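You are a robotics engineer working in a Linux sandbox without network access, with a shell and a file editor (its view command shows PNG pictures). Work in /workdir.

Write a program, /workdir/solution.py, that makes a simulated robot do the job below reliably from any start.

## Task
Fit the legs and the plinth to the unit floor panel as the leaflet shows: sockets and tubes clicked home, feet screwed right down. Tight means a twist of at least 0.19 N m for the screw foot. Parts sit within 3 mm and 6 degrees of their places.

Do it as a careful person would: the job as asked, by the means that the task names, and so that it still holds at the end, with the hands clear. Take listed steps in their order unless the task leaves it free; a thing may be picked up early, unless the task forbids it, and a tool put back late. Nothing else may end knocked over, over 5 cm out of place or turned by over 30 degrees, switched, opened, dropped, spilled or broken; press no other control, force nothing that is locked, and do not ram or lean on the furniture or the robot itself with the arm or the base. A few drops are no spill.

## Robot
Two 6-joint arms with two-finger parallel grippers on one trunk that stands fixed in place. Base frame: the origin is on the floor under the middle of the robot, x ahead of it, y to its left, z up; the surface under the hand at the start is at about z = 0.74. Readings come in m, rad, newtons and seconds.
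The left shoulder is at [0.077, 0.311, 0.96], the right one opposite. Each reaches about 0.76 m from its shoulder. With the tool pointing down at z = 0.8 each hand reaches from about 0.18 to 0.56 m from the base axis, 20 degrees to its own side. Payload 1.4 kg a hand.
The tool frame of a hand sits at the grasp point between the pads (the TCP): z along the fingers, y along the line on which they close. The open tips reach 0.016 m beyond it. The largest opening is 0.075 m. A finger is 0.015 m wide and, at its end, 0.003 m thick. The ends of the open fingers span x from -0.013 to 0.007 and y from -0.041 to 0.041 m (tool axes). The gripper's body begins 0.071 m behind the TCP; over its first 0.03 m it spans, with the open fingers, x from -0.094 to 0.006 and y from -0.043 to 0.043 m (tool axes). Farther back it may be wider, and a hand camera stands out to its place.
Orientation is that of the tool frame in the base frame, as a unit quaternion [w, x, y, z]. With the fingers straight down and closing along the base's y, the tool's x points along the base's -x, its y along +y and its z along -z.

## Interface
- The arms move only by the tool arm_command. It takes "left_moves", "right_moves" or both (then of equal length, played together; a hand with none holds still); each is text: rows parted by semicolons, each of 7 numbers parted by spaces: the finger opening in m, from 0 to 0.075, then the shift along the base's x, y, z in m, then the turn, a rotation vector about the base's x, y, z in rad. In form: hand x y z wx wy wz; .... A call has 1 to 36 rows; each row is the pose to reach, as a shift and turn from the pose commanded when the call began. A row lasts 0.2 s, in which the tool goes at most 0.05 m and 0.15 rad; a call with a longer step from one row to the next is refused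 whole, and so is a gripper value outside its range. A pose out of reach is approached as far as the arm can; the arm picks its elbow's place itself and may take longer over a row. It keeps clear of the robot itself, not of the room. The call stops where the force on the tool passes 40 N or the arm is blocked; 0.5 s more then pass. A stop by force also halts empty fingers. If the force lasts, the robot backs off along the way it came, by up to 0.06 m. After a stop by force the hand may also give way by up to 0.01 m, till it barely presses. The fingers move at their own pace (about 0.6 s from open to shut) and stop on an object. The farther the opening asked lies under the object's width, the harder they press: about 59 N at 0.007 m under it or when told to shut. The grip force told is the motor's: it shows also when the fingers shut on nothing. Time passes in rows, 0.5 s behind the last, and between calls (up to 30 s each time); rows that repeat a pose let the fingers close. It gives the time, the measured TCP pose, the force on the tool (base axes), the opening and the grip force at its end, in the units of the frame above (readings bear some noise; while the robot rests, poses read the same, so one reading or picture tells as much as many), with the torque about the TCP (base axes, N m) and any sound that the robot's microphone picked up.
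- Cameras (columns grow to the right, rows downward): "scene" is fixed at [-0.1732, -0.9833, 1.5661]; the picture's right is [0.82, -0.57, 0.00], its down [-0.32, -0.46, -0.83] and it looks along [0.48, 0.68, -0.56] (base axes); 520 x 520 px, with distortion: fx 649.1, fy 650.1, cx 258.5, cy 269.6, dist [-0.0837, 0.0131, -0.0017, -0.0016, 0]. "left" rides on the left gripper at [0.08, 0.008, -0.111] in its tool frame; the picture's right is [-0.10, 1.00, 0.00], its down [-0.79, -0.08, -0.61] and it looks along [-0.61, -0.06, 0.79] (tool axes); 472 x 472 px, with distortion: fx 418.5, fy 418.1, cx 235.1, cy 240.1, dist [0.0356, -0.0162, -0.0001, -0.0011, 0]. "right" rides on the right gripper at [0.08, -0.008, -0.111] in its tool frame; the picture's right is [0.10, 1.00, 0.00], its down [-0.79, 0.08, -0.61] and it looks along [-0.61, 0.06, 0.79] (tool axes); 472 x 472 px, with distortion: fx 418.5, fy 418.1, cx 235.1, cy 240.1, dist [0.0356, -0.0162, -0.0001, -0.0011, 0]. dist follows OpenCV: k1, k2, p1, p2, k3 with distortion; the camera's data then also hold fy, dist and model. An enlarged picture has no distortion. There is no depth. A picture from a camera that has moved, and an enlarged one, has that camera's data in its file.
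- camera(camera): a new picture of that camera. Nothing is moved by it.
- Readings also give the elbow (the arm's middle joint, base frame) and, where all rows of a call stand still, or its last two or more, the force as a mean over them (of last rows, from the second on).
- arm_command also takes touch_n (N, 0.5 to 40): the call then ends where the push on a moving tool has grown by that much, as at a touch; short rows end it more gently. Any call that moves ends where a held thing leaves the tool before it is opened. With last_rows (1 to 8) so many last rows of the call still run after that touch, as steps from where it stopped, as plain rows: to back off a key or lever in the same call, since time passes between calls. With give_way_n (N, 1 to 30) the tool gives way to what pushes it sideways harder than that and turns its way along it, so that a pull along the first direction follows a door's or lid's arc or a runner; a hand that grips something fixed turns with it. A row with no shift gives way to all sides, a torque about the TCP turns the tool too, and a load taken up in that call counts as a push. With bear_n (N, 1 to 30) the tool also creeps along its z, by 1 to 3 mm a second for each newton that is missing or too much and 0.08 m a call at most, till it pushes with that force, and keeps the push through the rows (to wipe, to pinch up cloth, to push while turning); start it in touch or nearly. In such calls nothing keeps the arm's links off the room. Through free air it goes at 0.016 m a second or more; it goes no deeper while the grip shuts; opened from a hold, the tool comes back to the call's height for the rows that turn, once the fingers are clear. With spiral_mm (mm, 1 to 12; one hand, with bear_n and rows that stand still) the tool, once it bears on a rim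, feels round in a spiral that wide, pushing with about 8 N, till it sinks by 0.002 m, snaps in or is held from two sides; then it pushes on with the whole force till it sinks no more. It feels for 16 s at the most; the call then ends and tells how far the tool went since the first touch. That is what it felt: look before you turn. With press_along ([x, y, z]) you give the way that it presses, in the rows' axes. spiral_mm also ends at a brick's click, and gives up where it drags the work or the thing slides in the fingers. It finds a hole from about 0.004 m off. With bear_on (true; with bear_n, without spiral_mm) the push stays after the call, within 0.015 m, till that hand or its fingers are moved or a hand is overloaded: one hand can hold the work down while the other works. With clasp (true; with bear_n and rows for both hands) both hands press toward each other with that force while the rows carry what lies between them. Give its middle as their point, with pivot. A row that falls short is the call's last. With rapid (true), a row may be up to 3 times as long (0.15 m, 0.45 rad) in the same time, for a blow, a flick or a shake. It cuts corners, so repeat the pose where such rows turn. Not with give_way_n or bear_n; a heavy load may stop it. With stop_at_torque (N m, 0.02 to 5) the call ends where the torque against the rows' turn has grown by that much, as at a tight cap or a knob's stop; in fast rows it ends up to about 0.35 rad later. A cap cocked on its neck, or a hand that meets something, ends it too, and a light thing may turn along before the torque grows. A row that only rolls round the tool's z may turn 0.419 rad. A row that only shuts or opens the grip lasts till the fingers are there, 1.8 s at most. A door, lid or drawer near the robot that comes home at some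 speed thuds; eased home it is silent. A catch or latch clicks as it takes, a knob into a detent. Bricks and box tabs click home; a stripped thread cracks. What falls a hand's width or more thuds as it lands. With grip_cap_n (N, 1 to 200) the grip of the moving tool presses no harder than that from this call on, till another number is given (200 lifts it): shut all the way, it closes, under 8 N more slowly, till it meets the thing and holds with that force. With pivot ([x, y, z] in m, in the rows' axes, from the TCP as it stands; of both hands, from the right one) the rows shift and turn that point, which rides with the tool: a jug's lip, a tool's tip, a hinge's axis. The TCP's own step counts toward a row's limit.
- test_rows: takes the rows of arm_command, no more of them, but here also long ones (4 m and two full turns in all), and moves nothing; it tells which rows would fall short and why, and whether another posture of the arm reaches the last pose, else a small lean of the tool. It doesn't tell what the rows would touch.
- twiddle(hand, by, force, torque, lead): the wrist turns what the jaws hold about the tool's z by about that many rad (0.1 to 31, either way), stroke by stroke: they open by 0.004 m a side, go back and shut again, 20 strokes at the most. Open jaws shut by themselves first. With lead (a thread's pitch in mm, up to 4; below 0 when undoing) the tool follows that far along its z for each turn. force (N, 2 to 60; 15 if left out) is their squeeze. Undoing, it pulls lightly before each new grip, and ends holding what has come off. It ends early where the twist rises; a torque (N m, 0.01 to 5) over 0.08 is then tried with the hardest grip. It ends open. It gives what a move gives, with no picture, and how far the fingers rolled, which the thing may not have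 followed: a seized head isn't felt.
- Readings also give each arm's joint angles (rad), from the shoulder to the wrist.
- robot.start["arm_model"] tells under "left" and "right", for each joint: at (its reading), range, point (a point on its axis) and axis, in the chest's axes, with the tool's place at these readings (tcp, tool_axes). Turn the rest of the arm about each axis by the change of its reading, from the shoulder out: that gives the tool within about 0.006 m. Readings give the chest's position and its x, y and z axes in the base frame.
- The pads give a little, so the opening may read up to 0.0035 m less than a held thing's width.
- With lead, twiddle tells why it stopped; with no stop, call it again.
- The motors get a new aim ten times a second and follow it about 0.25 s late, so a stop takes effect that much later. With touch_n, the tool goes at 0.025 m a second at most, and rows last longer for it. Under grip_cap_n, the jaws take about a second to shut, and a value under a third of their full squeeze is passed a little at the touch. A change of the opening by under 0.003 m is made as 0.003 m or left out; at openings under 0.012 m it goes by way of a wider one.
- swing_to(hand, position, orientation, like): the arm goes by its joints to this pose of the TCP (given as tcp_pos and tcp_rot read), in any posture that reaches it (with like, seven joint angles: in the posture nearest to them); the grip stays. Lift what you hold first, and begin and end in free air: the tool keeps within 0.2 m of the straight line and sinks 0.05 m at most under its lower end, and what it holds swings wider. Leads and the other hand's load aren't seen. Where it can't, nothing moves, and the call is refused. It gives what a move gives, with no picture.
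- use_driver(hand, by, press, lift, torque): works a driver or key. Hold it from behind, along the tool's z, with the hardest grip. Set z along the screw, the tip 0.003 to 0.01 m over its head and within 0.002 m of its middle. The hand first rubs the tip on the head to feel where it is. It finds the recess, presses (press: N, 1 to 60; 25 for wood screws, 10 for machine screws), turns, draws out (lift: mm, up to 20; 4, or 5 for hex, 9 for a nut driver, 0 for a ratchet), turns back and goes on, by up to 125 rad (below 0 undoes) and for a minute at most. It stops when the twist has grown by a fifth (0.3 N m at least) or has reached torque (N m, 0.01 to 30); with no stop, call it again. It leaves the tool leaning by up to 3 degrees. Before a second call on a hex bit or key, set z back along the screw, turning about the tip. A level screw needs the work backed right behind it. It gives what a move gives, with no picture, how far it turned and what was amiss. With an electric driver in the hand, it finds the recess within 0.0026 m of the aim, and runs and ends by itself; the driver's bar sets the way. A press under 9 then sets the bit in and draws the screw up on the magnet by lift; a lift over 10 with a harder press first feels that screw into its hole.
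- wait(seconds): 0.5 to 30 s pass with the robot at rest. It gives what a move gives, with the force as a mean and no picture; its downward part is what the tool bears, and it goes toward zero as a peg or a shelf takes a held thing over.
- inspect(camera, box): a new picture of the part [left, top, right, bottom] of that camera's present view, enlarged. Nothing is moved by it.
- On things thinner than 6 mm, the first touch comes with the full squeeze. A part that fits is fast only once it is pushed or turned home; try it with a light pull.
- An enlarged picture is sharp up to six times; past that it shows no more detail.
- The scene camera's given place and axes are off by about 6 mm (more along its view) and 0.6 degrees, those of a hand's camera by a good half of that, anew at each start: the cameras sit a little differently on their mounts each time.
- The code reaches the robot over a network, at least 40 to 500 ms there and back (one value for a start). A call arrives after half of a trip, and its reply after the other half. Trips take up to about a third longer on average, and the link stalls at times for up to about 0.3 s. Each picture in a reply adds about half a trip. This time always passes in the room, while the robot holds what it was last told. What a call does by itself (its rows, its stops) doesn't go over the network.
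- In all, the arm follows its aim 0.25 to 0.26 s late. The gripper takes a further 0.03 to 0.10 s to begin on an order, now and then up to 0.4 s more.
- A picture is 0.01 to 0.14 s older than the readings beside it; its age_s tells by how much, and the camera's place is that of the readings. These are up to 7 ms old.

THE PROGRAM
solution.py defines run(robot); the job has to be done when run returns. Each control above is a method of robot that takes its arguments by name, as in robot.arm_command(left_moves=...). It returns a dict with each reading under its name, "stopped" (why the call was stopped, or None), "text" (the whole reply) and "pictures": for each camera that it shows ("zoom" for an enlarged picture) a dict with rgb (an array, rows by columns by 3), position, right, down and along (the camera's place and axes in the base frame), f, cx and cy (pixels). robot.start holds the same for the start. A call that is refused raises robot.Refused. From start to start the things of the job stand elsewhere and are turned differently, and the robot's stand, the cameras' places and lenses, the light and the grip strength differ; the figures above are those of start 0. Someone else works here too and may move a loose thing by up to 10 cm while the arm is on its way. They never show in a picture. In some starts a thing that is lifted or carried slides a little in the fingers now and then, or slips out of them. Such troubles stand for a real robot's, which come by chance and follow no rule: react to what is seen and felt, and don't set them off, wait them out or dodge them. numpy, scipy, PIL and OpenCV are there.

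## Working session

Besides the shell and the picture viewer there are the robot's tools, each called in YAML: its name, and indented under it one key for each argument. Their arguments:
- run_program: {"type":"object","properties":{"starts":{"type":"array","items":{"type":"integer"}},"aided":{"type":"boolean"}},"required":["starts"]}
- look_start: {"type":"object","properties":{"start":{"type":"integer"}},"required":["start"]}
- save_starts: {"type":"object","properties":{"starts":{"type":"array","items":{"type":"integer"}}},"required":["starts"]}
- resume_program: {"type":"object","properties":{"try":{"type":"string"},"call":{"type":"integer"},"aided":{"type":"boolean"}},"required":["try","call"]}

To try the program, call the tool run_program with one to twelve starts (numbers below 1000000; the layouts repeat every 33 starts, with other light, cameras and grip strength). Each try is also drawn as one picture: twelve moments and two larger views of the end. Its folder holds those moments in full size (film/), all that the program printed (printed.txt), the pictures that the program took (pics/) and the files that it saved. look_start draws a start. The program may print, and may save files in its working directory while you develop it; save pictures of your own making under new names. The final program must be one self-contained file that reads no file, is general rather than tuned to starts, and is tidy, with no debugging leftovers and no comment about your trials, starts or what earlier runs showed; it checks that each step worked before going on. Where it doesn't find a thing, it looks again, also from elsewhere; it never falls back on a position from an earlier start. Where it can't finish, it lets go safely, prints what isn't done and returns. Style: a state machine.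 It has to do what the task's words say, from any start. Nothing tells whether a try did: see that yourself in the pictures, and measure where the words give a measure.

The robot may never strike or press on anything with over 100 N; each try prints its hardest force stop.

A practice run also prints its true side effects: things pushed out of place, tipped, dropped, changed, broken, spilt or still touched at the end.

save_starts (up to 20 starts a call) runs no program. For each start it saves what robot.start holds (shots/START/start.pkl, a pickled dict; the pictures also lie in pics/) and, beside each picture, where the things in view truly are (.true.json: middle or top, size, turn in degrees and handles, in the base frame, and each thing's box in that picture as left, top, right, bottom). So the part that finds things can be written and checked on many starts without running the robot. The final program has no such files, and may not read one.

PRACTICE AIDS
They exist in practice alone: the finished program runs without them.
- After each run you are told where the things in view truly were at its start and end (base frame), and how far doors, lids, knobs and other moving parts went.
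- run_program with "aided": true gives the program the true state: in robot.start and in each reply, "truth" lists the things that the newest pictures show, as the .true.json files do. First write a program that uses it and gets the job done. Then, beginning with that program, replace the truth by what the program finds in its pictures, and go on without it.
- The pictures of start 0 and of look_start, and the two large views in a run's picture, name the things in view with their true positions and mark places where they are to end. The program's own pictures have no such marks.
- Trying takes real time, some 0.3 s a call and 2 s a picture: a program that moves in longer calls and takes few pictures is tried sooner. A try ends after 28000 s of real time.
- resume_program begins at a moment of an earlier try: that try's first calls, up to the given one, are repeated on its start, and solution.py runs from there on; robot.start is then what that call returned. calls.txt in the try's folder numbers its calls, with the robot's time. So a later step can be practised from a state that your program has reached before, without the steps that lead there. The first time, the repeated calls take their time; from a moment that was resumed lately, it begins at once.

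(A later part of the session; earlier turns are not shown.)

```bash
cd /workdir; cat src/90_job.py src/75_screwing.py
```

```text
# ---------------------------------------------------------------- the job

STEPS = [(kind, hole) for kind, count in ((SOCKET, 4), (TUBE, 4), (CLIP, 2), (FOOT, 4), (PLINTH, 1)) for hole in range(count)]
MOST_PLANS, MOST_SETBACKS = 14, 7


class Job:
    """A state machine: each state is a method that returns the name of the next."""

    def __init__(self, robot):
        self.rig = Rig(robot)
        self.state, self.step = "calibrate", STEPS[0]
        self.move = self.dragging = self.carry = self.doubtful = None
        self.views, self.plans, self.setbacks = [], dict.fromkeys(STEPS, 0), dict.fromkeys(STEPS, 0)

    def advance(self):
        try:
            self.state = getattr(self, self.state)()
        except (Setback, self.rig.robot.Refused) as setback:
            print(f"{self.state}: {setback}")
            say("SETBACK", self.state, setback)  # dev
            if getattr(setback, "where", None) is not None:
                self.doubtful = setback.where
            self.setbacks[self.step] += 1
            self.state = "recover" if self.setbacks[self.step] < MOST_SETBACKS else "report" if self.state == "finish" else "finish"

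    def undone(self):
        return [step for step in STEPS if not any(part.home for part in self.rig.fitted(*step))]

    def calibrate(self):
        rig, unseen = self.rig, [Thing(UNSEEN, shift()), Thing(UNSEEN_WALL, shift())]
        rig.things, self.views = rig.things[:1] + unseen, []
        for arm in rig.arms:
            arm.opening = 0.012
            views = rig.sweep(arm)
            rig.balance(arm.name, views)
            self.views += views
        table = Map(0.005, TABLE + 0.018)
        panel = moved(table.match(table.wood(self.views), PANEL.pieces[0].half[:2], np.arange(0, 180, 4) * DEG)[1], table.height * UP)
        points = origin(panel) + np.column_stack(grid((-0.03, 0.02), (-0.05, 0, 0.05), [0]))
        for arm in rig.arms[::-1]:
            self.views += rig.tour(arm, varied(viewpoints(arm, points, (0.26, 0.42), rig.things, 3000, margin=0.012), 12))
        panel, errors = calibrate(rig.arms, self.views, panel)
        say("calibrated", origin(panel).round(3), round(heading(panel) / DEG), len(errors), np.percentile(errors, [50, 90]).round(1))  # dev
        rig.panel = Thing(PANEL, panel)
        rig.things = rig.obstacles(*unseen) + [rig.panel, Thing(ROOM, shift(*origin(rig.panel.pose)[:2], TABLE))]
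        self.table = (origin(rig.panel.pose)[:2] + (0.07, 0), (0.27, 0.64))
        return "survey"

    def survey(self):
        rig, unseen = self.rig, Thing(UNSEEN, shift())
        area = self.table if self.doubtful is None else (self.doubtful[:2], (0.17, 0.17))
        spots = Map(0.04, TABLE + 0.018, area[0], np.array(area[1]) - 0.02).points.reshape(-1, 3)
        rig.things.append(unseen)
        try:
            views = self.views + rig.cover(spots, self.views, 4, rig.arms)
        finally:
            rig.things.remove(unseen)
        former = [thing for thing in rig.things if thing.kind.tone not in (None, "wood") and not thing.seat
                  and np.all(np.abs(thing.middle[:2] - area[0]) < np.array(area[1]) - 0.04)]
        rig.things = rig.obstacles(*former) + (find_boards(views, area, rig.panel.pose) if self.views else [])
        wanted = {kind: sum(step[0] is kind for step in STEPS) - sum(thing.kind is kind for thing in rig.things) for kind, _ in STEPS}
        found = find_things(views, area, rig.things, wanted, former, self.doubtful)
        for tube in (thing for thing in found if thing.kind is TUBE):
            tell_ends(tube, views, [thing for thing in found if thing is not tube])
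        say("survey", len(views), sum(wanted.values()) - len(found), "missing", [(thing.kind.name, round(lean_of(thing.pose) / DEG)) for thing in found])  # dev
        if KEEP and sum(wanted.values()) > len(found): dump((views, area, rig.things, wanted, found), f"survey_{SPY.n:04d}.pkl")  # dev
        rig.things += found
        self.views, self.doubtful = [], None
        return "choose"

    def choose(self):
        rig = self.rig
        if not self.undone():
            return "finish"
        self.step = kind, hole = self.undone()[0]
        self.plans[self.step] += 1
        if self.plans[self.step] > MOST_PLANS:
            return "finish"
        if rig.fitted(kind, hole):
            return "screw"
        if not rig.loose(kind):
            raise Setback(f"no {kind.name} is in sight")
        if kind is PLINTH:
            return "take_plinth"
        task = (rig.arms, rig.loose(kind), rig.seat(kind, hole), rig.panel.pose, rig.things)
        self.move = plan_move(*task, "source")
        self.dragging = None if self.move or kind is not TUBE else plan_drag(rig.arms, rig.loose(kind), rig.things)
        if self.dragging:
            return "drag"
        self.move = self.move or plan_move(*task, "cramped source")
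        if not self.move:
            raise Setback(f"no {kind.name} can be brought to its seat")
        say("MOVE", kind.name, hole, self.move.arm.name, self.move.part.middle.round(2), round(lean_of(self.move.part.pose) / DEG), "tilt", round(lean_of(self.move.part.pose @ self.move.grip @ spin("x", np.pi)) / DEG), "final" if self.move.final else ("rest", origin(self.move.goal).round(2), round(lean_of(self.move.goal) / DEG)), round(self.move.cost, 1))  # dev
        return "take"

    def drag(self):
        say("DRAG", self.dragging[0].name, origin(self.dragging[1]).round(3), origin(self.dragging[2]).round(3))  # dev
        drag(self.rig, *self.dragging)
        self.doubtful = origin(self.dragging[-1])
        return "survey"

    def take(self):
        if not take(self.rig, self.move):
            return "choose"
        return "insert" if self.move.final else "set_down"

    def set_down(self):
        set_down(self.rig, self.move.arm, None if self.move.final else self.move.goal)
        return "choose"

    def insert(self):
        rig, arm, (kind, hole) = self.rig, self.move.arm, self.step
        tool = best_tool(rig, arm, rig.seat(kind, hole), SEATS[kind][1] + HOVER, FUSSY)
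        if tool is None:
            return "set_down"
        say("  fitting tilt", round(lean_of(tool @ spin("x", np.pi)) / DEG))  # dev
        fitting = Fitting(rig, arm, hole, tool)
        fitting.approach()
        fitting.feel_in()
        fitting.send_home()
        return "choose"

    def screw(self):
        arm = screw_down(self.rig, self.rig.fitted(*self.step)[0])
        self.rig.find_panel([arm])
        verdict(self.rig, arm, self.rig.fitted(*self.step)[0])  # dev
        return "choose"

    def take_plinth(self):
        plinth = self.rig.loose(PLINTH)[0]
        for hole in (0, 1):
            sight_leg(self.rig, peer_at_clip(self.rig, hole), hole)
        look_at_plinth(self.rig, plinth)
        self.carry = plan_carry(self.rig, plinth)
        say("CARRY", [f"{a.name} h{g[2,3]:.3f} t{lean_of(g@spin('x',np.pi))/DEG:.0f} m{np.degrees(np.arcsin(abs(g[0,1]))):.0f}" for a, g in self.carry.grips.items()], self.carry.final, round(self.carry.cost, 1))  # dev
        self.carry.take(plinth)
        if self.carry.final:
            return "hang_plinth"
        self.carry.set_down(self.carry.goal)
        return "choose"

    def hang_plinth(self):
        self.carry.hang()
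        return "check_plinth"

    def check_plinth(self):
        rig, plinth = self.rig, self.carry.plinth
        for turn in range(5):
            misses = np.array([pin_miss(rig, peer_at_clip(rig, hole), hole, plinth) for hole in (0, 1)])
            eyes = np.array([place(inverse(rig.seat(*clip.seat)) @ clip.pose, EYE)[0] - EYE[0] for clip in rig.fitted(CLIP)])
            verdict(rig, rig.arms[0], Thing(PLINTH, rig.seat(*self.step)))  # dev
            if norm(misses - eyes).max() > 0.005 or np.abs(misses[:, 1:]).max() > 0.004:
                raise Setback("the plinth's pins are not in the eyes", plinth.middle)
            if abs(misses[:, 0].mean()) < 0.0013 + 0.0002 * turn:
                plinth.seat, plinth.home = self.step, True
                return "choose"
            set_straight(rig, plinth)
        raise Setback("the plinth stays off its seat", plinth.middle)

    def recover(self):
        rig = self.rig
        if not rig.panel:
            return "calibrate"
        holders = [arm for arm in rig.arms if arm.load]
        again = self.setbacks[self.step] % 3 > 0
        if holders and holders[0].load.kind is PLINTH:
            if again and self.carry.final and len(holders) == len(self.carry.grips):
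                return "hang_plinth"
            self.empty_hands()
            return "recover"
        for arm in rig.arms:
            rig.back_off(arm)
        rig.find_panel([arm for arm in rig.arms if not arm.load])
        if holders and again and self.move.final:
            return "insert"
        self.empty_hands()
        return "choose" if holders else "survey"

    def empty_hands(self):
        for arm in self.rig.arms:
            if arm.load and arm.load.kind is PLINTH:
                self.carry.set_down(self.rig.seat(PLINTH, 0) @ shift(0.02, 0.003) if self.carry.final else self.carry.goal)
            elif arm.load:
                set_down(self.rig, arm)

    def finish(self):
        self.empty_hands()
        for arm in self.rig.arms:
            self.rig.back_off(arm)
        for arm in self.rig.arms:
            self.rig.park(arm)
        return "report"

    def report(self):
        names = [f"{kind.name} {hole + 1}" for kind, hole in self.undone()]
        print("not done: " + ", ".join(names) if names else "legs and plinth are fitted")
        say("END", names[:1], sum(self.setbacks.values()), "setbacks")  # dev
        return "done"


def run(robot):
    job = Job(robot)
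    while job.state != "done":
        job.advance()
# ---------------------------------------------------------------- screwing a foot down

TIGHT = 0.19
WRIST_FRICTION = 0.17


def plan_strokes(rig, foot):
    """The arm, the grip and the number of steps of YAWS by which it can turn the foot clockwise from there."""
    grips = GRIPS[FOOT][0]
    styles = np.flatnonzero(lean_of(grips[0] @ spin("x", np.pi)) < 46 * DEG)
    able = Station(rig.arms, foot, rig.obstacles(foot), "rest").taking[..., styles] < 2.0
    runs = np.cumprod([np.roll(able, k, 1) for k in range(20)], 0).sum(0) - 1
    merit = np.log(np.maximum(runs, 0.01)) - 2 * lean_of(grips[0, styles] @ spin("x", np.pi)) ** 2
    hand, turn, style = np.unravel_index(np.argmax(merit), merit.shape)
    if runs[hand, turn, style] < 1:
        raise Setback("the foot cannot be reached for turning")
    return rig.arms[hand], grips[turn, styles[style]], runs[hand, turn, style] * 10 * DEG


def swivel(rig, arm, foot, grip, start, end, pace, **options):
    """Takes the hand round the foot's axis. Returns the angle reached, and whether the twist stopped it."""
    angles = np.linspace(start, end, int(abs(end - start) / pace) + 2)[1:]
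    reply = rig.move({arm: arm.solve(foot.pose @ spin("z", angles) @ grip)[0]}, **options)
    if "crack" in reply["text"]:
        print("a thread cracked")
    reached = end + wrapped(heading(inverse(foot.pose) @ arm.tool @ inverse(grip)) - end)
    return reached, bool(reply["stopped"])


def try_twist(rig, arm, foot, grip, start):
    """Leans on the foot by small turns, for as long as it offers resistance. Returns the angle reached."""
    angle = start
    for ahead in np.arange(2, 20, 1.5):
        angle = swivel(rig, arm, foot, grip, angle, start - ahead * DEG, 2 * DEG)[0]
        foot.home = arm.torque[2] > WRIST_FRICTION + 1.5 * TIGHT
        say("  check", arm.torque, round(-angle / DEG, 1), foot.home)  # dev
        if foot.home or ahead > 3 and arm.torque[2] < WRIST_FRICTION + 0.02:
            break
    return angle


def turn_on(rig, arm, foot, grip, stroke):
    """One stroke with the foot held, slow toward the end of the thread. Returns the angle reached."""
    free, angle = 2 * np.pi * (THREAD_LENGTH / THREAD_PITCH - 0.12) - foot.turned, 0.0
    while angle > 10 * DEG - stroke and not foot.home:
        fast = free + angle > 10 * DEG
        end, pace, limit = (min(stroke, free), 7 * DEG, 0.5) if fast else (min(stroke, 12 * DEG - angle), 2.5 * DEG, 0.25)
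        before, (angle, stopped) = angle, swivel(rig, arm, foot, grip, angle, -end, pace, stop_at_torque=limit)
        say("  stroke", round(-angle / DEG), "of", round(foot.turned / DEG), stopped, arm.torque, ((origin(arm.tool @ inverse(grip)) - origin(foot.pose)) * 1e3).round(1))  # dev
        if stopped or arm.torque[2] > WRIST_FRICTION + 0.05:
            angle = try_twist(rig, arm, foot, grip, angle)
        if angle > before - DEG:
            break
    return angle


def screw_down(rig, foot):
    """Turns the foot stroke by stroke until it resists with more than the twist asked for. Returns the arm used."""
    arm, grip, stroke = plan_strokes(rig, foot)
    say("  strokes", arm.name, round(stroke / DEG), "tilt", round(lean_of(grip @ spin("x", np.pi)) / DEG))  # dev
    arm.opening = OPEN
    rig.travel(arm, arm.solve(way_out(foot.pose @ grip, LIFT)[1])[0])
    view, tube = rig.look(arm), rig.fitted(TUBE, foot.seat[1])[0]
    fit = best_fit(view, FOOT, foot.pose, [0.003, 0.003, 0.0007, 0.002, 0.002, 0],
                   [thing for thing in rig.obstacles(foot, tube) if thing.kind.tone == "black"])
    say("  foot", (between(foot.pose, fit.pose) * 1e3).round(1), fit.matched, round(fit.share, 2))  # dev
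    keep("foot", view, [Thing(FOOT, fit.pose)])  # dev
    if fit.share > 0.45:
        rig.place_panel(moved(rig.panel.pose, origin(fit.pose) - origin(foot.pose)))
    reach_for(rig, arm, foot.pose @ grip)
    while not foot.home:
        rig.settle(arm, foot.pose @ grip, 0.0025)
        arm.push = np.zeros(6)
        rig.set_jaws({arm: 0.0})
        if arm.width < 0.02:
            rig.things.remove(foot)
            let_go(rig, arm, OPEN, LIFT)
            raise Setback("the foot is not in its tube", tube.middle)
        if abs(arm.width - 0.0535) > 0.004 or foot.turned > 4 * np.pi * THREAD_LENGTH / THREAD_PITCH:
            let_go(rig, arm, OPEN, LIFT)
            raise Setback("the foot does not screw down")
        arm.push = np.r_[-3 * UP, np.cross(origin(foot.pose) - origin(arm.tool), -3 * UP)]
        angle = turn_on(rig, arm, foot, grip, stroke - 6 * DEG)
        foot.turned -= angle
        left = max(THREAD_LENGTH - THREAD_PITCH * foot.turned / (2 * np.pi), 0) * (not foot.home)
        foot.pose[2, 3] = rig.seat(*foot.seat)[2, 3] + left
        rig.set_jaws({arm: OPEN})
        arm.push = None
        if not foot.home:
            swivel(rig, arm, foot, grip, angle, 0.0, 7 * DEG)
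    rig.slide(arm, *way_out(arm.tool, LIFT))
    return arm
```

```bash
cd /workdir; cat src/30_things.py src/40_vision.py
```

```text
# ---------------------------------------------------------------- the things, as sets of convex pieces

class Piece:
    """A box in the frame of its thing, given in mm."""

    def __init__(self, xs, ys, zs):
        bounds = np.array([xs, ys, zs]) / 1000
        self.centre, self.half = bounds.mean(1), np.abs(bounds[:, 1] - bounds[:, 0]) / 2
        self.corners = self.skin = self.centre + self.half * list(itertools.product((-1, 1), repeat=3))

    def beyond(self, offset):
        return offset - self.half

    def distance(self, points):
        beyond = self.beyond(np.abs(points - self.centre))
        return norm(np.maximum(beyond, 0)) + np.minimum(beyond.max(-1), 0)


class Drum(Piece):
    """An upright cylinder; foot and crown say how far in and how far along its two rims are cut back."""

    def __init__(self, radius, low, high, x=0, y=0, foot=(0.6, 0.6), crown=(0.6, 0.6)):
        super().__init__((x - radius, x + radius), (y - radius, y + radius), (low, high))
        around = np.c_[np.cos(np.arange(40) * np.pi / 20), np.sin(np.arange(40) * np.pi / 20)]
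        rings = [(radius - foot[0], low), (radius, low + foot[1]), (radius, high - crown[1]), (radius - crown[0], high)]
        self.corners = np.vstack([np.c_[r * around + (x, y), np.full(40, z)] for r, z in rings]) / 1000
        self.skin = self.corners[40:120:5]

    def beyond(self, offset):
        return np.stack([norm(offset[..., :2]) - self.half[0], offset[..., 2] - self.half[2]], -1)


class Kind:
    """A sort of thing. looks: the parts of it whose outlines show in pictures; rests: the tilts at which it lies still."""

    def __init__(self, name, tone, pieces, rests=(0,), looks=None):
        self.name, self.tone, self.pieces, self.rests, self.looks = name, tone, pieces, rests, looks or [self]
        self.corners = np.vstack([piece.corners for piece in pieces])
        self.middle = (self.corners.min(0) + self.corners.max(0)) / 2
        self.radius = norm(self.corners - self.middle).max()
        self.skin = np.vstack([piece.skin for piece in pieces])

    def resting(self, x, y, floor, yaw=0.0, tilt=0.0):
        """The pose on a floor, with the middle over x, y."""
        pose = spin("z", yaw) @ spin("y", tilt) @ shift(*-self.middle)
        return moved(pose, (x, y, floor - place(pose, self.corners)[:, 2].min()))


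class Thing:
    def __init__(self, kind, pose):
        self.kind, self.pose = kind, pose
        self.seat, self.home, self.turned, self.vote = None, False, 0.0, 0.0

    @property
    def middle(self):
        return place(self.pose, self.kind.middle[None])[0]


# Panel: origin in the middle of its top, y to the plinth side. Socket: origin under the flange. Tube: origin at the
# closed end. Foot: origin at the end of the thread. Clip: origin under the ring, y to the eye. Plinth: origin in the
# middle of its face's lower edge, pins toward -y.
HOLES = np.array([(-0.105, 0.048, 0), (0.105, 0.048, 0), (-0.105, -0.075, 0), (0.105, -0.075, 0)])
HOLE_RADIUS = 0.0075
PANEL = Kind("panel", "wood", [Piece((-150, 150), (-115, 115), (-18, 0))])
HOLDER = Kind("holder", "wood", [Piece((-80, 80), (-80, 80), (-22, 0))])
SOCKET = Kind("socket", "black", [Drum(7, -12, 0), Drum(28, 0, 3.2, foot=(0, 0), crown=(0, 0)),
                                  Drum(21.1, 3, 24, crown=(1, 1))], (0, 30, 109, 180))
TUBE = Kind("tube", "black", [Drum(16, 0, 100)], (0, 90))
FOOT = Kind("foot", "black", [Drum(11.9, 0, 16, foot=(1.8, 1.8)), Drum(16, 16, 27),
                              Drum(27.2, 26.5, 40, foot=(0.2, 0.2), crown=(7, 1.6))], (0, 59, 90, 180))
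CLIP = Kind("clip", "grey", [Drum(20.8, 0, 16, foot=(0.2, 0.2), crown=(0.2, 0.2)), Piece((-5, 5), (19, 31), (0, 16)),
                             Drum(7.75, 0, 16, y=37, foot=(0.2, 0.2), crown=(0.2, 0.2))])
BRACKETS = Kind("brackets", "pale", [piece for x in (-105, 105) for piece in (
    Piece((x - 11, x + 11), (-1.5, 0), (38, 64)), Piece((x - 4.8, x + 4.8), (-14.3, 0), (41.5, 51)),
    Drum(3, 26.3, 42, x, -9.5, foot=(1.2, 1.5)))])
BOARD = Kind("board", "navy", [Piece((-150, 150), (0, 16), (0, 120))])
PLINTH = Kind("plinth", "navy", BOARD.pieces + BRACKETS.pieces, looks=[BOARD, BRACKETS])
# How high over the panel each part sits when it is home, and how far it has then gone in.
SEATS = {SOCKET: (0.0, 0.012), TUBE: (0.0048, 0.0192), CLIP: (0.024, 0.0808), FOOT: (0.0888, 0.016)}
THREAD_LENGTH, THREAD_PITCH = 0.009, 0.003
PLINTH_SEAT = shift(y=0.0945)
PLATFORM = Kind("platform", None, [Piece((-110, 165), (-425, 425), (700, 835)), Drum(35, 830, 1600, x=-70),
                                   Drum(55, 830, 1000, 60, -300), Drum(55, 830, 1000, 60, 300)])
UNSEEN = Kind("unseen things", None, [Piece((150, 1100), (-800, 800), (700, 885)), Piece((640, 1100), (-800, 800), (700, 1100))])
UNSEEN_WALL = Kind("unseen wall", None, [Piece((-400, 1100), (590, 800), (700, 1600))])
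ROOM = Kind("walls and leaflet", None, [Piece((-900, 700), (745, 900), (0, 900)), Piece((520, 700), (-900, 900), (0, 900)),
                                        Piece((295, 520), (-230, 230), (0, 80)), Piece((335, 520), (-230, 230), (0, 330))])
# ---------------------------------------------------------------- pictures

FINGER = np.array([(0.005, 0.0, 0.0165), (-0.011, 0.0, 0.0165), (0.005, 0.004, 0.0165), (-0.011, 0.004, 0.0165),
                   (0.008, 0.0, -0.071), (-0.066, 0.0, -0.071), (0.008, 0.028, -0.071), (-0.066, 0.028, -0.071)])
PALM = Piece((-94, 10), (-70, 70), (-101, -62)).corners


class View:
    """An undistorted picture with its camera's true pose; for a hand camera also what the hand hides."""

    def __init__(self, picture, arm=None, cast=0.3):
        self.rgb = cv2.GaussianBlur(np.ascontiguousarray(picture["rgb"][..., :3]), (0, 0), 0.7)
        self.focal, self.centre = picture["f"], np.array([picture["cx"], picture["cy"]])
        self.size = np.array(self.rgb.shape[1::-1])
        self.white = np.percentile(self.rgb[::4, ::4, :2].mean(-1), 90)
        self.pose, self.arm, self.cast = camera_pose(picture), arm, cast
        if arm:
            self.read = arm.solve(self.pose @ inverse(arm.given_mount))[0]
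            self.lag, self.width = arm.lag.copy(), arm.width
            self.aim()

    def aim(self):
        self.tool = self.arm.forward(self.arm.true(self.read, self.lag))
        self.pose = self.tool @ self.arm.mount

    def project(self, points):
        seen = (points - origin(self.pose)) @ self.pose[:3, :3]
        return self.centre + self.focal * seen[..., :2] / np.maximum(seen[..., 2:], 0.01)

    def ground(self, pixels, height):
        rays = np.c_[(pixels - self.centre) / self.focal, np.ones(len(pixels))] @ self.pose[:3, :3].T
        return origin(self.pose) + rays * (height - self.pose[2, 3]) / np.minimum(rays[:, 2:], -0.01)

    def sample(self, pixels, image=None, outside=0):
        image, pixels = self.rgb if image is None else image, pixels.astype(np.float32)
        return cv2.remap(image, pixels[..., 0], pixels[..., 1], cv2.INTER_LINEAR, borderValue=outside)

    def tones(self, rgb):
        """Brightness (the table has about 1) and warmth (the table has about 0, wood 0.45) of colours."""
        rgb = rgb.astype(np.float32)
        return (rgb[..., 0] + rgb[..., 1]) / (2 * self.white), np.log((rgb[..., 0] + 3) / (rgb[..., 2] + 3)) - self.cast

    def evidence(self, rgb, tone):
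        """From 1 for colours of that tone to -1 for others."""
        light, warmth = self.tones(rgb)
        if tone == "navy":
            return np.clip(6 * (-0.55 - warmth), -1, 1)
        if tone == "black":
            return np.clip(np.minimum(8 * (0.47 - light), 10 * np.minimum(0.2 - warmth, warmth + 0.6)), -1, 1)
        table = np.median(np.append(warmth[(light > 0.6) & (np.abs(warmth) < 0.2)], 0))
        return np.clip(np.minimum(20 * np.minimum(table - 0.07 - warmth, warmth + 0.55), 10 * (light - 0.3)), -1, 1)

    def paint(self, mask, corners):
        hull = cv2.convexHull(np.clip(self.project(corners), -2e4, 2e4).astype(np.float32))
        cv2.fillConvexPoly(mask, np.round(hull * 16).astype(np.int32), 255, shift=4)

    def silhouette(self, things):
        mask = np.zeros(self.rgb.shape[:2], np.uint8)
        for thing in things:
            if (thing.middle - origin(self.pose)) @ axis_of(self.pose, "z") > 0.03:
                for piece in thing.kind.pieces:
                    self.paint(mask, place(thing.pose, piece.corners))
        return mask

    def hidden(self, things=(), margin=4):
        """Where the hand, or one of the things, covers the picture."""
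        mask = self.silhouette(things)
        if self.arm:
            finger = FINGER + (0, self.width / 2, 0)
            for corners in (finger, finger * (1, -1, 1), PALM):
                self.paint(mask, place(self.tool, corners))
        return cv2.dilate(mask, np.ones((2 * margin + 1,) * 2, np.uint8))

    def would_show(self, pose, points, things):
        """Which points a picture like this one would show from another camera pose, with the things in the way."""
        pixels = self.project(place(self.pose @ inverse(pose), points))
        free = self.sample(pixels[None], self.hidden(margin=12), 255)[0] == 0
        free &= np.all((pixels > 15) & (pixels < self.size - 15), 1)
        lines = points[free, None] + np.linspace(0.05, 0.6, 24)[:, None] * (origin(pose) - points[free, None])
        for thing in things:
            local = place(inverse(thing.pose), lines.reshape(-1, 3)).reshape(lines.shape)
            clear = np.min([piece.distance(local) for piece in thing.kind.pieces], 0).min(1) > 0.008
            free[free], lines = clear, lines[clear]
        return free

    def outline(self, kind, pose, spacing=4):
        """Points (thing's frame) on the silhouette, their outward normals in the picture, and the edges' tones."""
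        if kind.tone == "wood":
            return self.board_outline(kind, pose)
        if len(kind.looks) > 1:
            return [np.concatenate(column) for column in zip(*[self.outline(part, pose) for part in kind.looks])]
        points, normals = [], []
        for piece in kind.pieces:
            pixels = self.project(place(pose, piece.corners))
            ring = cv2.convexHull(pixels.astype(np.float32), clockwise=False, returnPoints=False)[:, 0]
            ring = np.append(ring, ring[0])
            sides = np.diff(pixels[ring], axis=0)
            run = np.append(0, np.cumsum(norm(sides)))
            marks = np.arange(spacing / 2, run[-1], max(spacing, run[-1] / 160))
            points.append(np.array([np.interp(marks, run, column) for column in piece.corners[ring].T]).T)
            sides = sides[np.searchsorted(run, marks) - 1]
            normals.append(sides[:, ::-1] * (1, -1) / norm(sides)[:, None])
        points, normals = np.vstack(points), np.vstack(normals)
        beside = self.project(place(pose, points)) + 2.5 * normals
        free = self.sample(beside[None], self.silhouette([Thing(kind, pose)]), 255)[0] == 0
        return points[free], normals[free], np.full(free.sum(), kind.tone)

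    def board_outline(self, kind, pose):
        """The top edges of a wooden board, and the rims of the panel's holes."""
        half, eye = kind.pieces[0].half, place(inverse(pose), origin(self.pose)[None])[0]
        points, along, outward, tones = [], [], [], []
        for axis, sign in itertools.product((0, 1), (1, -1)):
            out, run = sign * np.eye(3)[axis], np.eye(3)[1 - axis]
            beyond = eye @ out - half[axis]
            banded = kind is PANEL and out[1] > 0
            if banded or not 0 < beyond < 0.03:
                points += list(out * half + np.linspace(-0.96, 0.96, 40)[:, None] * run * half)
                along, outward = along + [run] * 40, outward + [out] * 40
                tones += ["crease" if banded or beyond > 0 else "wood"] * 40
        for hole, angle in itertools.product(HOLES if kind is PANEL else (), np.arange(20) * np.pi / 10):
            spoke = np.array([np.cos(angle), np.sin(angle), 0])
            points.append(hole + HOLE_RADIUS * spoke)
            along, outward, tones = along + [np.cross(UP, spoke)], outward + [-spoke], tones + ["hole"]
        points = np.array(points)
        pixels, ahead, outside = (self.project(place(pose, points + 1e-4 * np.array(step))) for step in (0, along, outward))
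        normals = (ahead - pixels)[:, ::-1] * (1, -1)
        normals *= (np.sign(np.sum((outside - pixels) * normals, 1)) / (norm(normals) + 1e-12))[:, None]
        return points, normals, np.array(tones)

    def edges(self, pixels, normals, tones, reach, hidden):
        """How far along each normal an edge of that tone lies, and whether there is one within reach."""
        pitch = max(0.5, reach / 20)
        steps = pitch * np.arange(-int(reach / pitch) - 7, int(reach / pitch) + 8)
        lines = pixels[:, None] + steps[:, None] * normals[:, None]
        light, warmth = self.tones(self.sample(lines))
        covered = self.sample(lines, hidden, 255) > 0
        tint = light * (1 - np.exp(-warmth))
        light_in, warm_in, light_out, warm_out = light[:, :-12], warmth[:, :-12], light[:, 12:], warmth[:, 12:]
        dark_in, navy_out = (light_in < 0.5) & (warm_in < 0.15), (warm_out < warm_in - 0.2) & (warm_out < -0.4)
        styles = [(["black"], -light / 0.04, dark_in & (light_out > 1.3 * light_in)),
                  (["black"], tint / 0.06, dark_in & (warm_in > -0.5) & navy_out),
                  (["wood"], tint / 0.04, (warm_in > 0.25) & (warm_out < warm_in - 0.15) & (light_out > 0.4)),
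                  (["crease", "hole"] if reach <= 8 else ["crease"], light / 0.05, warm_in > 0.25),
                  (["grey"], -tint / 0.015, (warm_in < -0.07) & (warm_in > -0.55) & (warm_out > warm_in + 0.07)),
                  (["grey", "pale"], light / 0.04, (warm_in < 0) & (warm_out < warm_in - 0.08) & (warm_out < -0.3)),
                  (["navy"], -light / 0.05, (warm_in < -0.2) & (warm_out > np.maximum(warm_in + 0.12, -0.35)))]
        score = np.zeros(light_in.shape)
        for names, signal, likely in styles:
            score = np.maximum(score, (signal[:, 4:-8] - signal[:, 8:-4]) * likely * np.isin(tones, names)[:, None])
        score[covered[:, :-12] | covered[:, 12:] | covered[:, 6:-6]] = 0
        steps, rows = steps[6:-6], np.arange(len(pixels))
        best = np.argmax(score * np.exp(-0.5 * (steps / reach) ** 2), 1).clip(1, len(steps) - 2)
        before, peak, after = score[rows, best - 1], score[rows, best], score[rows, best + 1]
        fine = np.clip(0.5 * (before - after) / np.minimum(before - 2 * peak + after, -1e-9), -1, 1)
        offsets = steps[best] + pitch * fine
        return offsets, (peak > 1) & (np.abs(offsets) < reach), ~covered[:, len(steps) // 2 + 6]


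class Fit:
    """The pose at which a thing's outline lies on the edges in some views.

    spread: how far the start pose may be off, as shifts along and turns about the base's axes at the pivot.
    share: how much of the outline in sight lies on edges. doubt: the covariance of the pivot's place.
    """

    def __init__(self, views, kind, start, spread, reaches=(12, 6, 3, 2), others=(), pivot=None):
        pivot = Thing(kind, start).middle if pivot is None else pivot
        spread, twist = np.array(spread, float), np.zeros(6)
        masks = [view.hidden(others) for view in views]
        self.pose, self.matched, self.share, self.information = start, 0, 0.0, np.zeros((6, 6))
        for reach in reaches:
            slopes, misses, shown = [np.zeros((0, 6))], [np.zeros(0)], 0
            for view, mask in zip(views, masks):
                points, normals, tones = view.outline(kind, self.pose)
                if len(points):
                    points = place(self.pose, points)
                    offsets, found, visible = view.edges(view.project(points), normals, tones, reach, mask)
                    slopes.append(self.slopes(view, points, normals, pivot + twist[:3])[found])
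                    misses.append(offsets[found])
                    shown += visible.sum()
            slopes, misses, step = np.vstack(slopes) * spread, np.concatenate(misses), np.zeros(6)
            scale = 0.3 + reach / 6
            for _ in range(4):
                weights = 0.25 / (scale ** 2 + (misses - slopes @ step) ** 2)
                normal = slopes.T @ (slopes * weights[:, None])
                step = np.linalg.solve(normal + np.eye(6), slopes.T @ (weights * misses) - twist / (spread + 1e-12))
            self.pose = twisted(self.pose, step * spread, pivot + twist[:3])
            twist += step * spread
            self.matched = int(np.sum(np.abs(misses - slopes @ step) < 1.2))
            self.share, self.shown = self.matched / max(shown, 20), shown
            self.information = normal / (np.outer(spread, spread) + 1e-24)
            self.doubt = (np.linalg.inv(normal + np.eye(6)) * np.outer(spread, spread))[:3, :3]

    @staticmethod
    def slopes(view, points, normals, pivot):
        """How far the points move along their normals in the picture, for each part of a twist."""
        seen = (points - origin(view.pose)) @ view.pose[:3, :3]
        push = np.c_[normals, -np.sum(normals * seen[:, :2], 1) / seen[:, 2]] * view.focal / seen[:, 2:]
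        push = push @ view.pose[:3, :3].T
        return np.c_[push, np.cross(points - pivot, push)]


def best_fit(view, kind, start, spread, others=(), pivot=None):
    """A Fit from close by, unless one from farther off explains clearly more of the picture."""
    near = Fit([view], kind, start, spread, (8, 4, 2, 2), others, pivot)
    far = [Fit([view], kind, start, 2.5 * np.array(spread), reaches + (16, 10, 6, 3, 2), others, pivot)
           for reaches in ((24,), (48, 36, 24))]
    return max([near] + far, key=lambda fit: fit.matched + 10 * (fit is near))


class Map:
    """A raster at some height over the table, onto which views are laid as if all they show lay at that height."""

    def __init__(self, cell, height, middle=(0.53, 0.0), half=(0.38, 0.8)):
        self.cell, self.height = cell, height
        self.xs, self.ys = (middle[k] + cell * np.arange(-round(half[k] / cell), round(half[k] / cell) + 1) for k in (0, 1))
        self.points = np.stack(np.meshgrid(self.xs, self.ys, height, indexing="ij"), -1)[:, :, 0]

    def lay(self, view, things=()):
        """The colours, and what is in sight."""
        pixels = view.project(self.points)
        return view.sample(pixels), view.sample(pixels, view.hidden(things), 255) == 0

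    def shadow(self, view, things):
        """What the things cover, seen from the view."""
        mask, eye = np.zeros(self.points.shape[:2], np.uint8), origin(view.pose)
        for thing in things:
            for piece in thing.kind.pieces:
                rays = place(thing.pose, piece.corners) - eye
                cells = (eye + rays * (self.height - eye[2]) / np.minimum(rays[:, 2:], -0.01) - self.points[0, 0]) / self.cell
                hull = cv2.convexHull(np.ascontiguousarray(cells[:, 1::-1], np.float32))
                cv2.fillConvexPoly(mask, np.round(hull * 16).astype(np.int32), 1, shift=4)
        return mask

    def match(self, evidence, half, turns):
        """Score and pose of the rectangle that has most evidence inside and least around it."""
        count = int((norm(half) + 0.02) / self.cell)
        x, y = np.meshgrid(*[self.cell * np.arange(-count, count + 1)] * 2, indexing="ij")
        best = (-np.inf, None)
        for turn in turns:
            beyond = np.maximum(np.abs(x * np.cos(turn) + y * np.sin(turn)) - half[0],
                                np.abs(y * np.cos(turn) - x * np.sin(turn)) - half[1])
            inside, rim = beyond < 0, (beyond > 0) & (beyond < 0.015)
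            stencil = (0.7 * inside / inside.sum() - 0.3 * rim / rim.sum()).astype(np.float32)
            scores = cv2.filter2D(evidence.astype(np.float32), -1, stencil, borderType=cv2.BORDER_CONSTANT)
            i, j = np.unravel_index(np.argmax(scores), scores.shape)
            if scores[i, j] > best[0]:
                best = (scores[i, j], shift(self.xs[i], self.ys[j]) @ spin("z", turn))
        return best

    def wood(self, views, things=()):
        """From 1 where the views show wood to -1 where they show bare table."""
        total, count = 0.0, 0.01
        for view in views:
            rgb, seen = self.lay(view, things)
            light, warmth = view.tones(rgb)
            telling = seen & (light > 0.35) & (warmth > -0.12)
            total, count = total + telling * np.clip((warmth - 0.22) * 8, -1, 1), count + telling
        return total / count


def colour_cast(views):
    """How warm the bare table looks to the camera of these views."""
    table, tones = Map(0.008, TABLE, (0.5, 0), (0.16, 0.5)), []
    for view in views:
        rgb, seen = table.lay(view)
        light, warmth = view.tones(rgb)
        tones.append(warmth[seen & (light > 0.55)] + view.cast)
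    tones = np.concatenate(tones)
    levels = np.arange(-0.3, 0.9, 0.01)
    near = [np.mean(np.abs(tones[:, None] - levels - above) < within, 0) for above, within in ((0, 0.04), (0.47, 0.12))]
    return float(levels[np.argmax(near[0] * (near[1] + 0.02))])
```

```bash
cd /workdir; cat dev/harness.py; cat dev/lg.py; cat dev/s.sh dev/tr.sh dev/build.sh; cat src/50_planner.py
```

```text
# ================================================================ DEV HARNESS
import pickle, time, os, sys, traceback
np.set_printoptions(precision=4, suppress=True, linewidth=170)
class Spy:
    def __init__(s, robot):
        s.r = robot; s.start = robot.start; s.Refused = robot.Refused; s.log = []; s.truth = robot.start.get('truth'); s.clock = robot.start.get('clock', 0); s.n0 = 0; s.pics = 0
    def __getattr__(s, name):
        if name.startswith('__'): raise AttributeError(name)
        def call(**kw):
            r = getattr(s.r, name)(**kw)
            d = {k: v for k, v in r.items() if k != 'pictures'}
            s.log.append((name, kw, d)); s.clock = r.get('clock', s.clock); s.reply = r
            if r.get('truth'): s.truth = r['truth']
            if r.get('stopped') or 'out of reach' in r['text'] or 'heard' in r['text']:
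                say('  !', name, r.get('stopped'), '|', ' '.join(l for l in r['text'].split('\n') if not l.startswith(('left_', 'right_', 'chest', 'clock', 'left joints', 'right joints')))[:300])
            return r
        return call
    @property
    def n(s): return s.n0 + len(s.log)
SPY = None
def say(*a):
    if SPY is None: return print(*a)
    line = f'[{SPY.n} {SPY.clock:.0f}s] ' + ' '.join(f'{x:.4f}' if isinstance(x, (float, np.floating)) else str(x) for x in a)
    with open('trace.txt', 'a') as f: f.write(line + '\n')
class Pk(pickle.Pickler):
    def persistent_id(s, o):
        if isinstance(o, Spy): return ('spy',)
        if isinstance(o, np.ndarray) and o.dtype == np.uint8 and o.size > 1e5:
            import hashlib; h = hashlib.md5(o.tobytes()).hexdigest(); f = f'/workdir/cache/{h}.png'
            if not os.path.exists(f): cv2.imwrite(f, o)
            return ('im', f)
        if isinstance(o, type) and o.__name__ in globals() and globals()[o.__name__] is o: return ('g', o.__name__)
        if isinstance(o, Kind):
            for k, v in globals().items():
                if v is o: return ('g', k)
class Un(pickle.Unpickler):
    def persistent_load(s, p): return SPY if p[0] == 'spy' else cv2.imread(p[1], -1) if p[0] == 'im' else globals().get(p[1], Drum)
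def dump(o, name):
    with open(name, 'wb') as f: Pk(f).dump(o)
def undump(name):
    with open(name, 'rb') as f: return Un(f).load()
def dev_run(robot, body):
    global SPY
    SPY = Spy(robot); t = time.process_time()
    try: body(SPY)
    except Exception: say(traceback.format_exc()); print(traceback.format_exc()[-600:])
    finally:
        pickle.dump(SPY.log, open('log.pkl', 'wb')); say('cpu', time.process_time() - t)
def true_things(truth, name): return [t for t in truth if name in t['name']]
HOLDER_ = HOLDER
def things_from_truth(truth, panel):
    tp = true_things(truth, 'panel')[0]
    M = panel @ inverse(shift(*tp['centre'][:2], 0.758) @ spin('z', tp['yaw'] * DEG)); out = []
    for t in truth:
        kind = {'leg socket': SOCKET, 'leg tube': TUBE, 'screw foot': FOOT, 'plinth clip': CLIP, 'short navy plinth': PLINTH, 'leg parts holder': HOLDER_}.get(t['name'])
        if kind is None: continue
        T = M @ shift(*t['centre']) @ spin('z', t['yaw'] * DEG) @ spin('y', t['tilt'] * DEG) @ shift(*-kind.middle)
        out.append(Thing(kind, T))
    return out

KEEP = False
def keep(name, view, things):
    if SPY is not None and KEEP: dump((view, things), f'v_{SPY.n:04d}_{name}.pkl')
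def verdict(rig, arm, part):
    if not SPY.truth: return
    rig.look(arm); tp = true_things(SPY.truth, 'panel')
    if tp: SPY.tp = tp[0]
    tp = getattr(SPY, 'tp', None)
    if tp is None: return
    P = shift(*tp['centre'][:2], 0.758) @ spin('z', tp['yaw'] * DEG); want = place(inverse(rig.panel.pose), part.middle[None])[0]
    c = [(norm(place(inverse(P), np.array([t['centre']]))[0] - want), t) for t in SPY.truth if part.kind.name in t['name']]
    if c:
        t = min(c, key=lambda a: a[0])[1]; say('  TRUE', t['name'], ((place(inverse(P), np.array([t['centre']]))[0] - want) * 1e3).round(1), 'yaw', round(t['yaw'] - tp['yaw']), 'tilt', t['tilt'], 'panel', tp['centre'][:2], tp['yaw'])
def job_body(robot):
    if CK:
        mine = os.path.basename(os.getcwd()).split('_')[1]
        job, robot.n0 = undump('/workdir/runs/' + [c for c in CK.split() if mine + '/' in c][0])
        job.setbacks = dict.fromkeys(STEPS, 0); job.plans = dict.fromkeys(STEPS, 0); job.__dict__.setdefault('carry', None); job.rig.__dict__.setdefault('clicks', 0)
        for t in job.rig.things: t.__dict__.setdefault('vote', 1.0)
    else: job = Job(robot)
    job_loop(job, robot)
def job_loop(job, robot):
    while job.state != 'done':
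        if job.state in ('choose', 'survey', 'recover', 'hang_plinth', 'check_plinth'): dump((job, robot.n), f'ck_{robot.n:04d}_{job.state}.pkl')
        if eval(STOP): break
        job.advance()
def run(robot): dev_run(robot, job_body)
# lg.py run_start from to [thing] [text width]: the calls
import pickle,sys,numpy as np,re
np.set_printoptions(precision=3,suppress=True,linewidth=200)
L=pickle.load(open(f'/workdir/runs/{sys.argv[1]}/log.pkl','rb'))
n0=int(re.match(r'\[(\d+)',open(f'/workdir/runs/{sys.argv[1]}/trace.txt').readlines()[-1]).group(1))-len(L)
last=None
for i in range(int(sys.argv[2]),int(sys.argv[3])+1):
    name,kw,d=L[i-1-n0]; h='left' if 'left_moves' in kw or kw.get('camera')=='left' else 'right'
    rows=kw.get(h+'_moves','').split(';')
    if name=='inspect': print(i,'look',kw['camera'])
    else: print(i,h,len(rows),np.array(d[h+'_tcp_pos']),d[h+'_force'],d[h+'_gripper_width'],d['stopped'] or '',' '.join(l for l in d['text'].split('\n') if not l.startswith(('left_','right_','chest','clock','left joints','right joints')))[:int(sys.argv[5]) if len(sys.argv)>5 else 100])
    if len(sys.argv)>4 and d.get('truth'):
        t=[(t['centre'],t['yaw'],t['tilt']) for t in d['truth'] if sys.argv[4] in t['name']]
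        if t!=last: print('    ',t)
        last=t
#!/bin/bash
# s.sh run_start from to [grep -v pattern]
awk -v a=$2 -v b=$3 '{n=substr($1,2)+0} n>=a&&n<=b' /workdir/runs/$1/trace.txt | grep -Ev "${4:-XXXX}" | cut -c1-${W:-125}
#!/bin/bash
# tr.sh [run folder prefix] [grep pattern]: print traces
cd /workdir/runs; p=${1:-$(ls | tail -1 | cut -c1-3)}
for d in ${p}*; do echo "== $d"; grep -E "${2:-.}" $d/trace.txt | cut -c1-${W:-170}; done
#!/bin/bash
# usage: build.sh final | build.sh [experiment.py ...]   (env CK=checkpoint, STOP=python expr)
cd /workdir
if [ "$1" = final ]; then python3 - <<'P'
import glob
t='\n\n'.join(open(f).read() for f in sorted(glob.glob('src/*.py')))
open('solution.py','w').write(''.join(l for l in t.splitlines(True) if not l.rstrip().endswith('# dev')))
P
else (for f in src/*.py; do cat $f; echo; done; cat dev/harness.py; echo "CK='$CK'; STOP='''${STOP:-False}'''; KEEP=${KEEP:-True}"; for f in "$@"; do cat dev/$f; done) > solution.py; fi
python3 -m py_compile solution.py
# ---------------------------------------------------------------- keeping clear

def hand_balls():
    """Balls that cover the shut fingers, the gripper and its camera: centres, radii, and the side each opens to."""
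    back, across = grid([0, 0.08, 0.17, 0.28, 0.42, 0.58, 0.76, 0.93], [0, 0.5, 1])
    radius = 0.0018 + 0.007 * back
    finger = np.c_[0.006 - radius - across * (0.018 + 0.054 * back - 2 * radius), radius, 0.0142 - 0.085 * back, radius]
    finger = np.vstack([finger, finger[back > 0.4] + np.outer(back[back > 0.4], (0, 0.01, 0, 0))])
    x, y = grid([-0.08, -0.056, -0.032, -0.008], [-0.031, 0, 0.031])
    rest = np.vstack([np.c_[x, y, np.full(12, -0.086), np.full(12, 0.022)], (-0.044, 0, -0.125, 0.04),
                      (-0.044, 0, -0.165, 0.04), (0.092, 0.008, -0.126, 0.022), (0.092, -0.008, -0.126, 0.022),
                      (0.055, 0, -0.132, 0.012), (0.02, 0, -0.138, 0.012)])
    balls = np.vstack([finger, finger * (1, -1, 1, 1), rest])
    return balls[:, :3], balls[:, 3], np.repeat([1, -1, 0], [len(finger), len(finger), len(rest)])


BALLS, RADII, JAW_SIDES = hand_balls()


def arm_balls(links):
    """Centres of balls along the wrist and forearm."""
    elbow, joint, wrist = (origin(links[k]) for k in (2, 3, 4))
    motor = wrist + 0.06 * axis_of(links[3], "z")
    return np.stack([motor, joint, (2 * joint + elbow) / 3, (joint + 2 * elbow) / 3, elbow], -2)


def room_around(points, radii, things, floor=TABLE):
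    """The least distance of each set of balls from the floor and the things; 0.05 at most."""
    least = np.minimum((points[..., 2] - radii).min(-1) - floor, 0.05)
    for thing in things:
        near = norm(points - thing.middle) - radii < thing.kind.radius + least[..., None]
        if near.any():
            local = place(inverse(thing.pose), points[near])
            gaps = np.full(near.shape, np.inf)
            gaps[near] = np.min([piece.distance(local) for piece in thing.kind.pieces], 0)
            least = np.minimum(least, (gaps - radii).min(-1))
    return least


def balls_of(arm, joints, opening=None, load=None):
    """Centres and radii of balls that cover the arm and its load (a thing in the tool's frame)."""
    links = arm.links(joints)
    opening = np.asarray(arm.span if opening is None else opening)
    points = [place(links[-1], BALLS + opening[..., None, None] * np.outer(JAW_SIDES, (0, 0.5, 0))), arm_balls(links)]
    if load:
        points.append(place(links[-1] @ load.pose, load.kind.skin))
    points = np.concatenate(points, -2)
    return points, np.pad(np.append(RADII, [0.05] * 5), (0, points.shape[-2] - len(RADII) - 5))


def clearance(arm, joints, things, opening=None, load=None):
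    return room_around(*balls_of(arm, joints, opening, load), things)


def arm_as_thing(arm, joints=None):
    """The arm and its load, with room to spare."""
    links = arm.links(arm.joints if joints is None else joints)
    hand = [(-0.02, 0, -0.04), (-0.04, 0, -0.13), (0.07, 0, -0.12)] + ([arm.load.middle] if arm.load else [])
    centres = np.vstack([place(links[-1], np.array(hand)), arm_balls(links)]) * 1000
    radii = [65] * 3 + [45] * (len(hand) - 3) + [65] * 5
    return Thing(Kind("arm", None, [Drum(r, z - r, z + r, x, y) for (x, y, z), r in zip(centres, radii)]), shift())


def hand_as_thing(arm):
    """The hand as another camera sees it."""
    gap = 500 * arm.span
    fingers = [Piece((-11 - 55 * back, 7), (side * gap, side * (gap + 4 + 24 * back)), (16 - 87 * back, 34 - 87 * back))
               for back in (0.2, 0.4, 0.6, 0.8, 1.0) for side in (1, -1)]
    body = [Piece((-94, 8), (-48, 48), (-104, -69)), Drum(42, -220, -100, x=-44), Piece((0, 114), (-28, 28), (-148, -104))]
    return Thing(Kind("hand", None, fingers + body), arm.tool)


def joint_line(arm, corners, step=0.04):
    """Joint angles along straight pieces between the corners, without the first."""
    path = []
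    for start, end in zip(corners[:-1], corners[1:]):
        tools = arm.forward(np.linspace(start, end, 6))
        steps = between(tools[:-1], tools[1:])
        count = int(5 * max(norm(steps[:, :3]).max(), 0.33 * norm(steps[:, 3:]).max()) / step) + 1
        path.append(np.linspace(start, end, count + 1)[1:])
    return np.vstack(path)


def route(arm, goal, things, margin=0.018):
    """A path of joint angles to the goal that keeps clear of the things, or None."""
    start = arm.joints
    ends = clearance(arm, np.array([start, goal]), things, load=arm.load)
    places = origin(arm.forward(np.array([start, goal])))

    def is_clear(corners):
        path = joint_line(arm, corners, 0.012)
        away = norm(origin(arm.forward(path))[:, None] - places)
        needed = np.minimum(margin, (ends - 0.002 + 0.15 * away).min(1))
        return np.all(clearance(arm, path, things, load=arm.load) > needed)

    def raised(joints, by):
        """The hand that much higher, drawn in and tilted as far as it takes."""
        tool, outward = arm.forward(joints), spin("z", joints[0])
        for inward, tilt in sorted(itertools.product((0, 0.03, 0.07, 0.14), np.arange(0, 0.9, 0.15)),
                                   key=lambda pair: pair[0] + pair[1] / 4):
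            twist = np.r_[by * UP - inward * axis_of(outward, "x"), -tilt * axis_of(outward, "y")]
            found, room = arm.solve(twisted(tool, twist, origin(tool)))
            if room > 0.02:
                return found
        return joints

    if is_clear([start, goal]):
        return joint_line(arm, [start, goal])
    rises = (0, 0.04, 0.08, 0.13, 0.19, 0.26)
    tops = [[raised(end, by) if by else end for by in rises] for end in (start, goal)]
    for i, j in sorted(itertools.product(range(len(rises)), repeat=2), key=sum)[1:]:
        if is_clear([start, tops[0][i], tops[1][j], goal]):
            return joint_line(arm, [start, tops[0][i], tops[1][j], goal])
    for _ in range(60):
        i, j = CHANCE.integers(0, 4, 2)
        via = np.clip((tops[0][4] + tops[1][4]) / 2 + CHANCE.normal(0, 0.35, 6), LOWEST + 0.15, HIGHEST - 0.15)
        if is_clear([start, tops[0][i], via, tops[1][j], goal]):
            return joint_line(arm, [start, tops[0][i], via, tops[1][j], goal])
    return None


def viewpoints(arm, points, distances, things, count=1500, pixel=(0.0, -0.15), margin=0.03):
    """Free postures, drawn by lot, whose hand camera looks at one of the points."""
    aims = np.atleast_2d(points)[CHANCE.integers(0, len(np.atleast_2d(points)), count)]
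    bearing = np.arctan2(aims[:, 1] - arm.base[1], aims[:, 0] - arm.base[0])
    tools = (pointing(bearing + CHANCE.uniform(-0.9, 0.9, count), CHANCE.uniform(-0.5, 0.7, count))
             @ spin("z", CHANCE.uniform(-1.3, 1.3, count)))
    cameras = tools @ arm.mount
    sights = cameras[:, :3, :3] @ np.append(pixel, 1)
    tools = moved(tools, aims - sights * CHANCE.uniform(*distances, (count, 1)) - origin(cameras))
    joints, room = arm.solve(tools)
    joints = joints[room > 0.08]
    return joints[clearance(arm, joints, things, load=arm.load) > margin]
```

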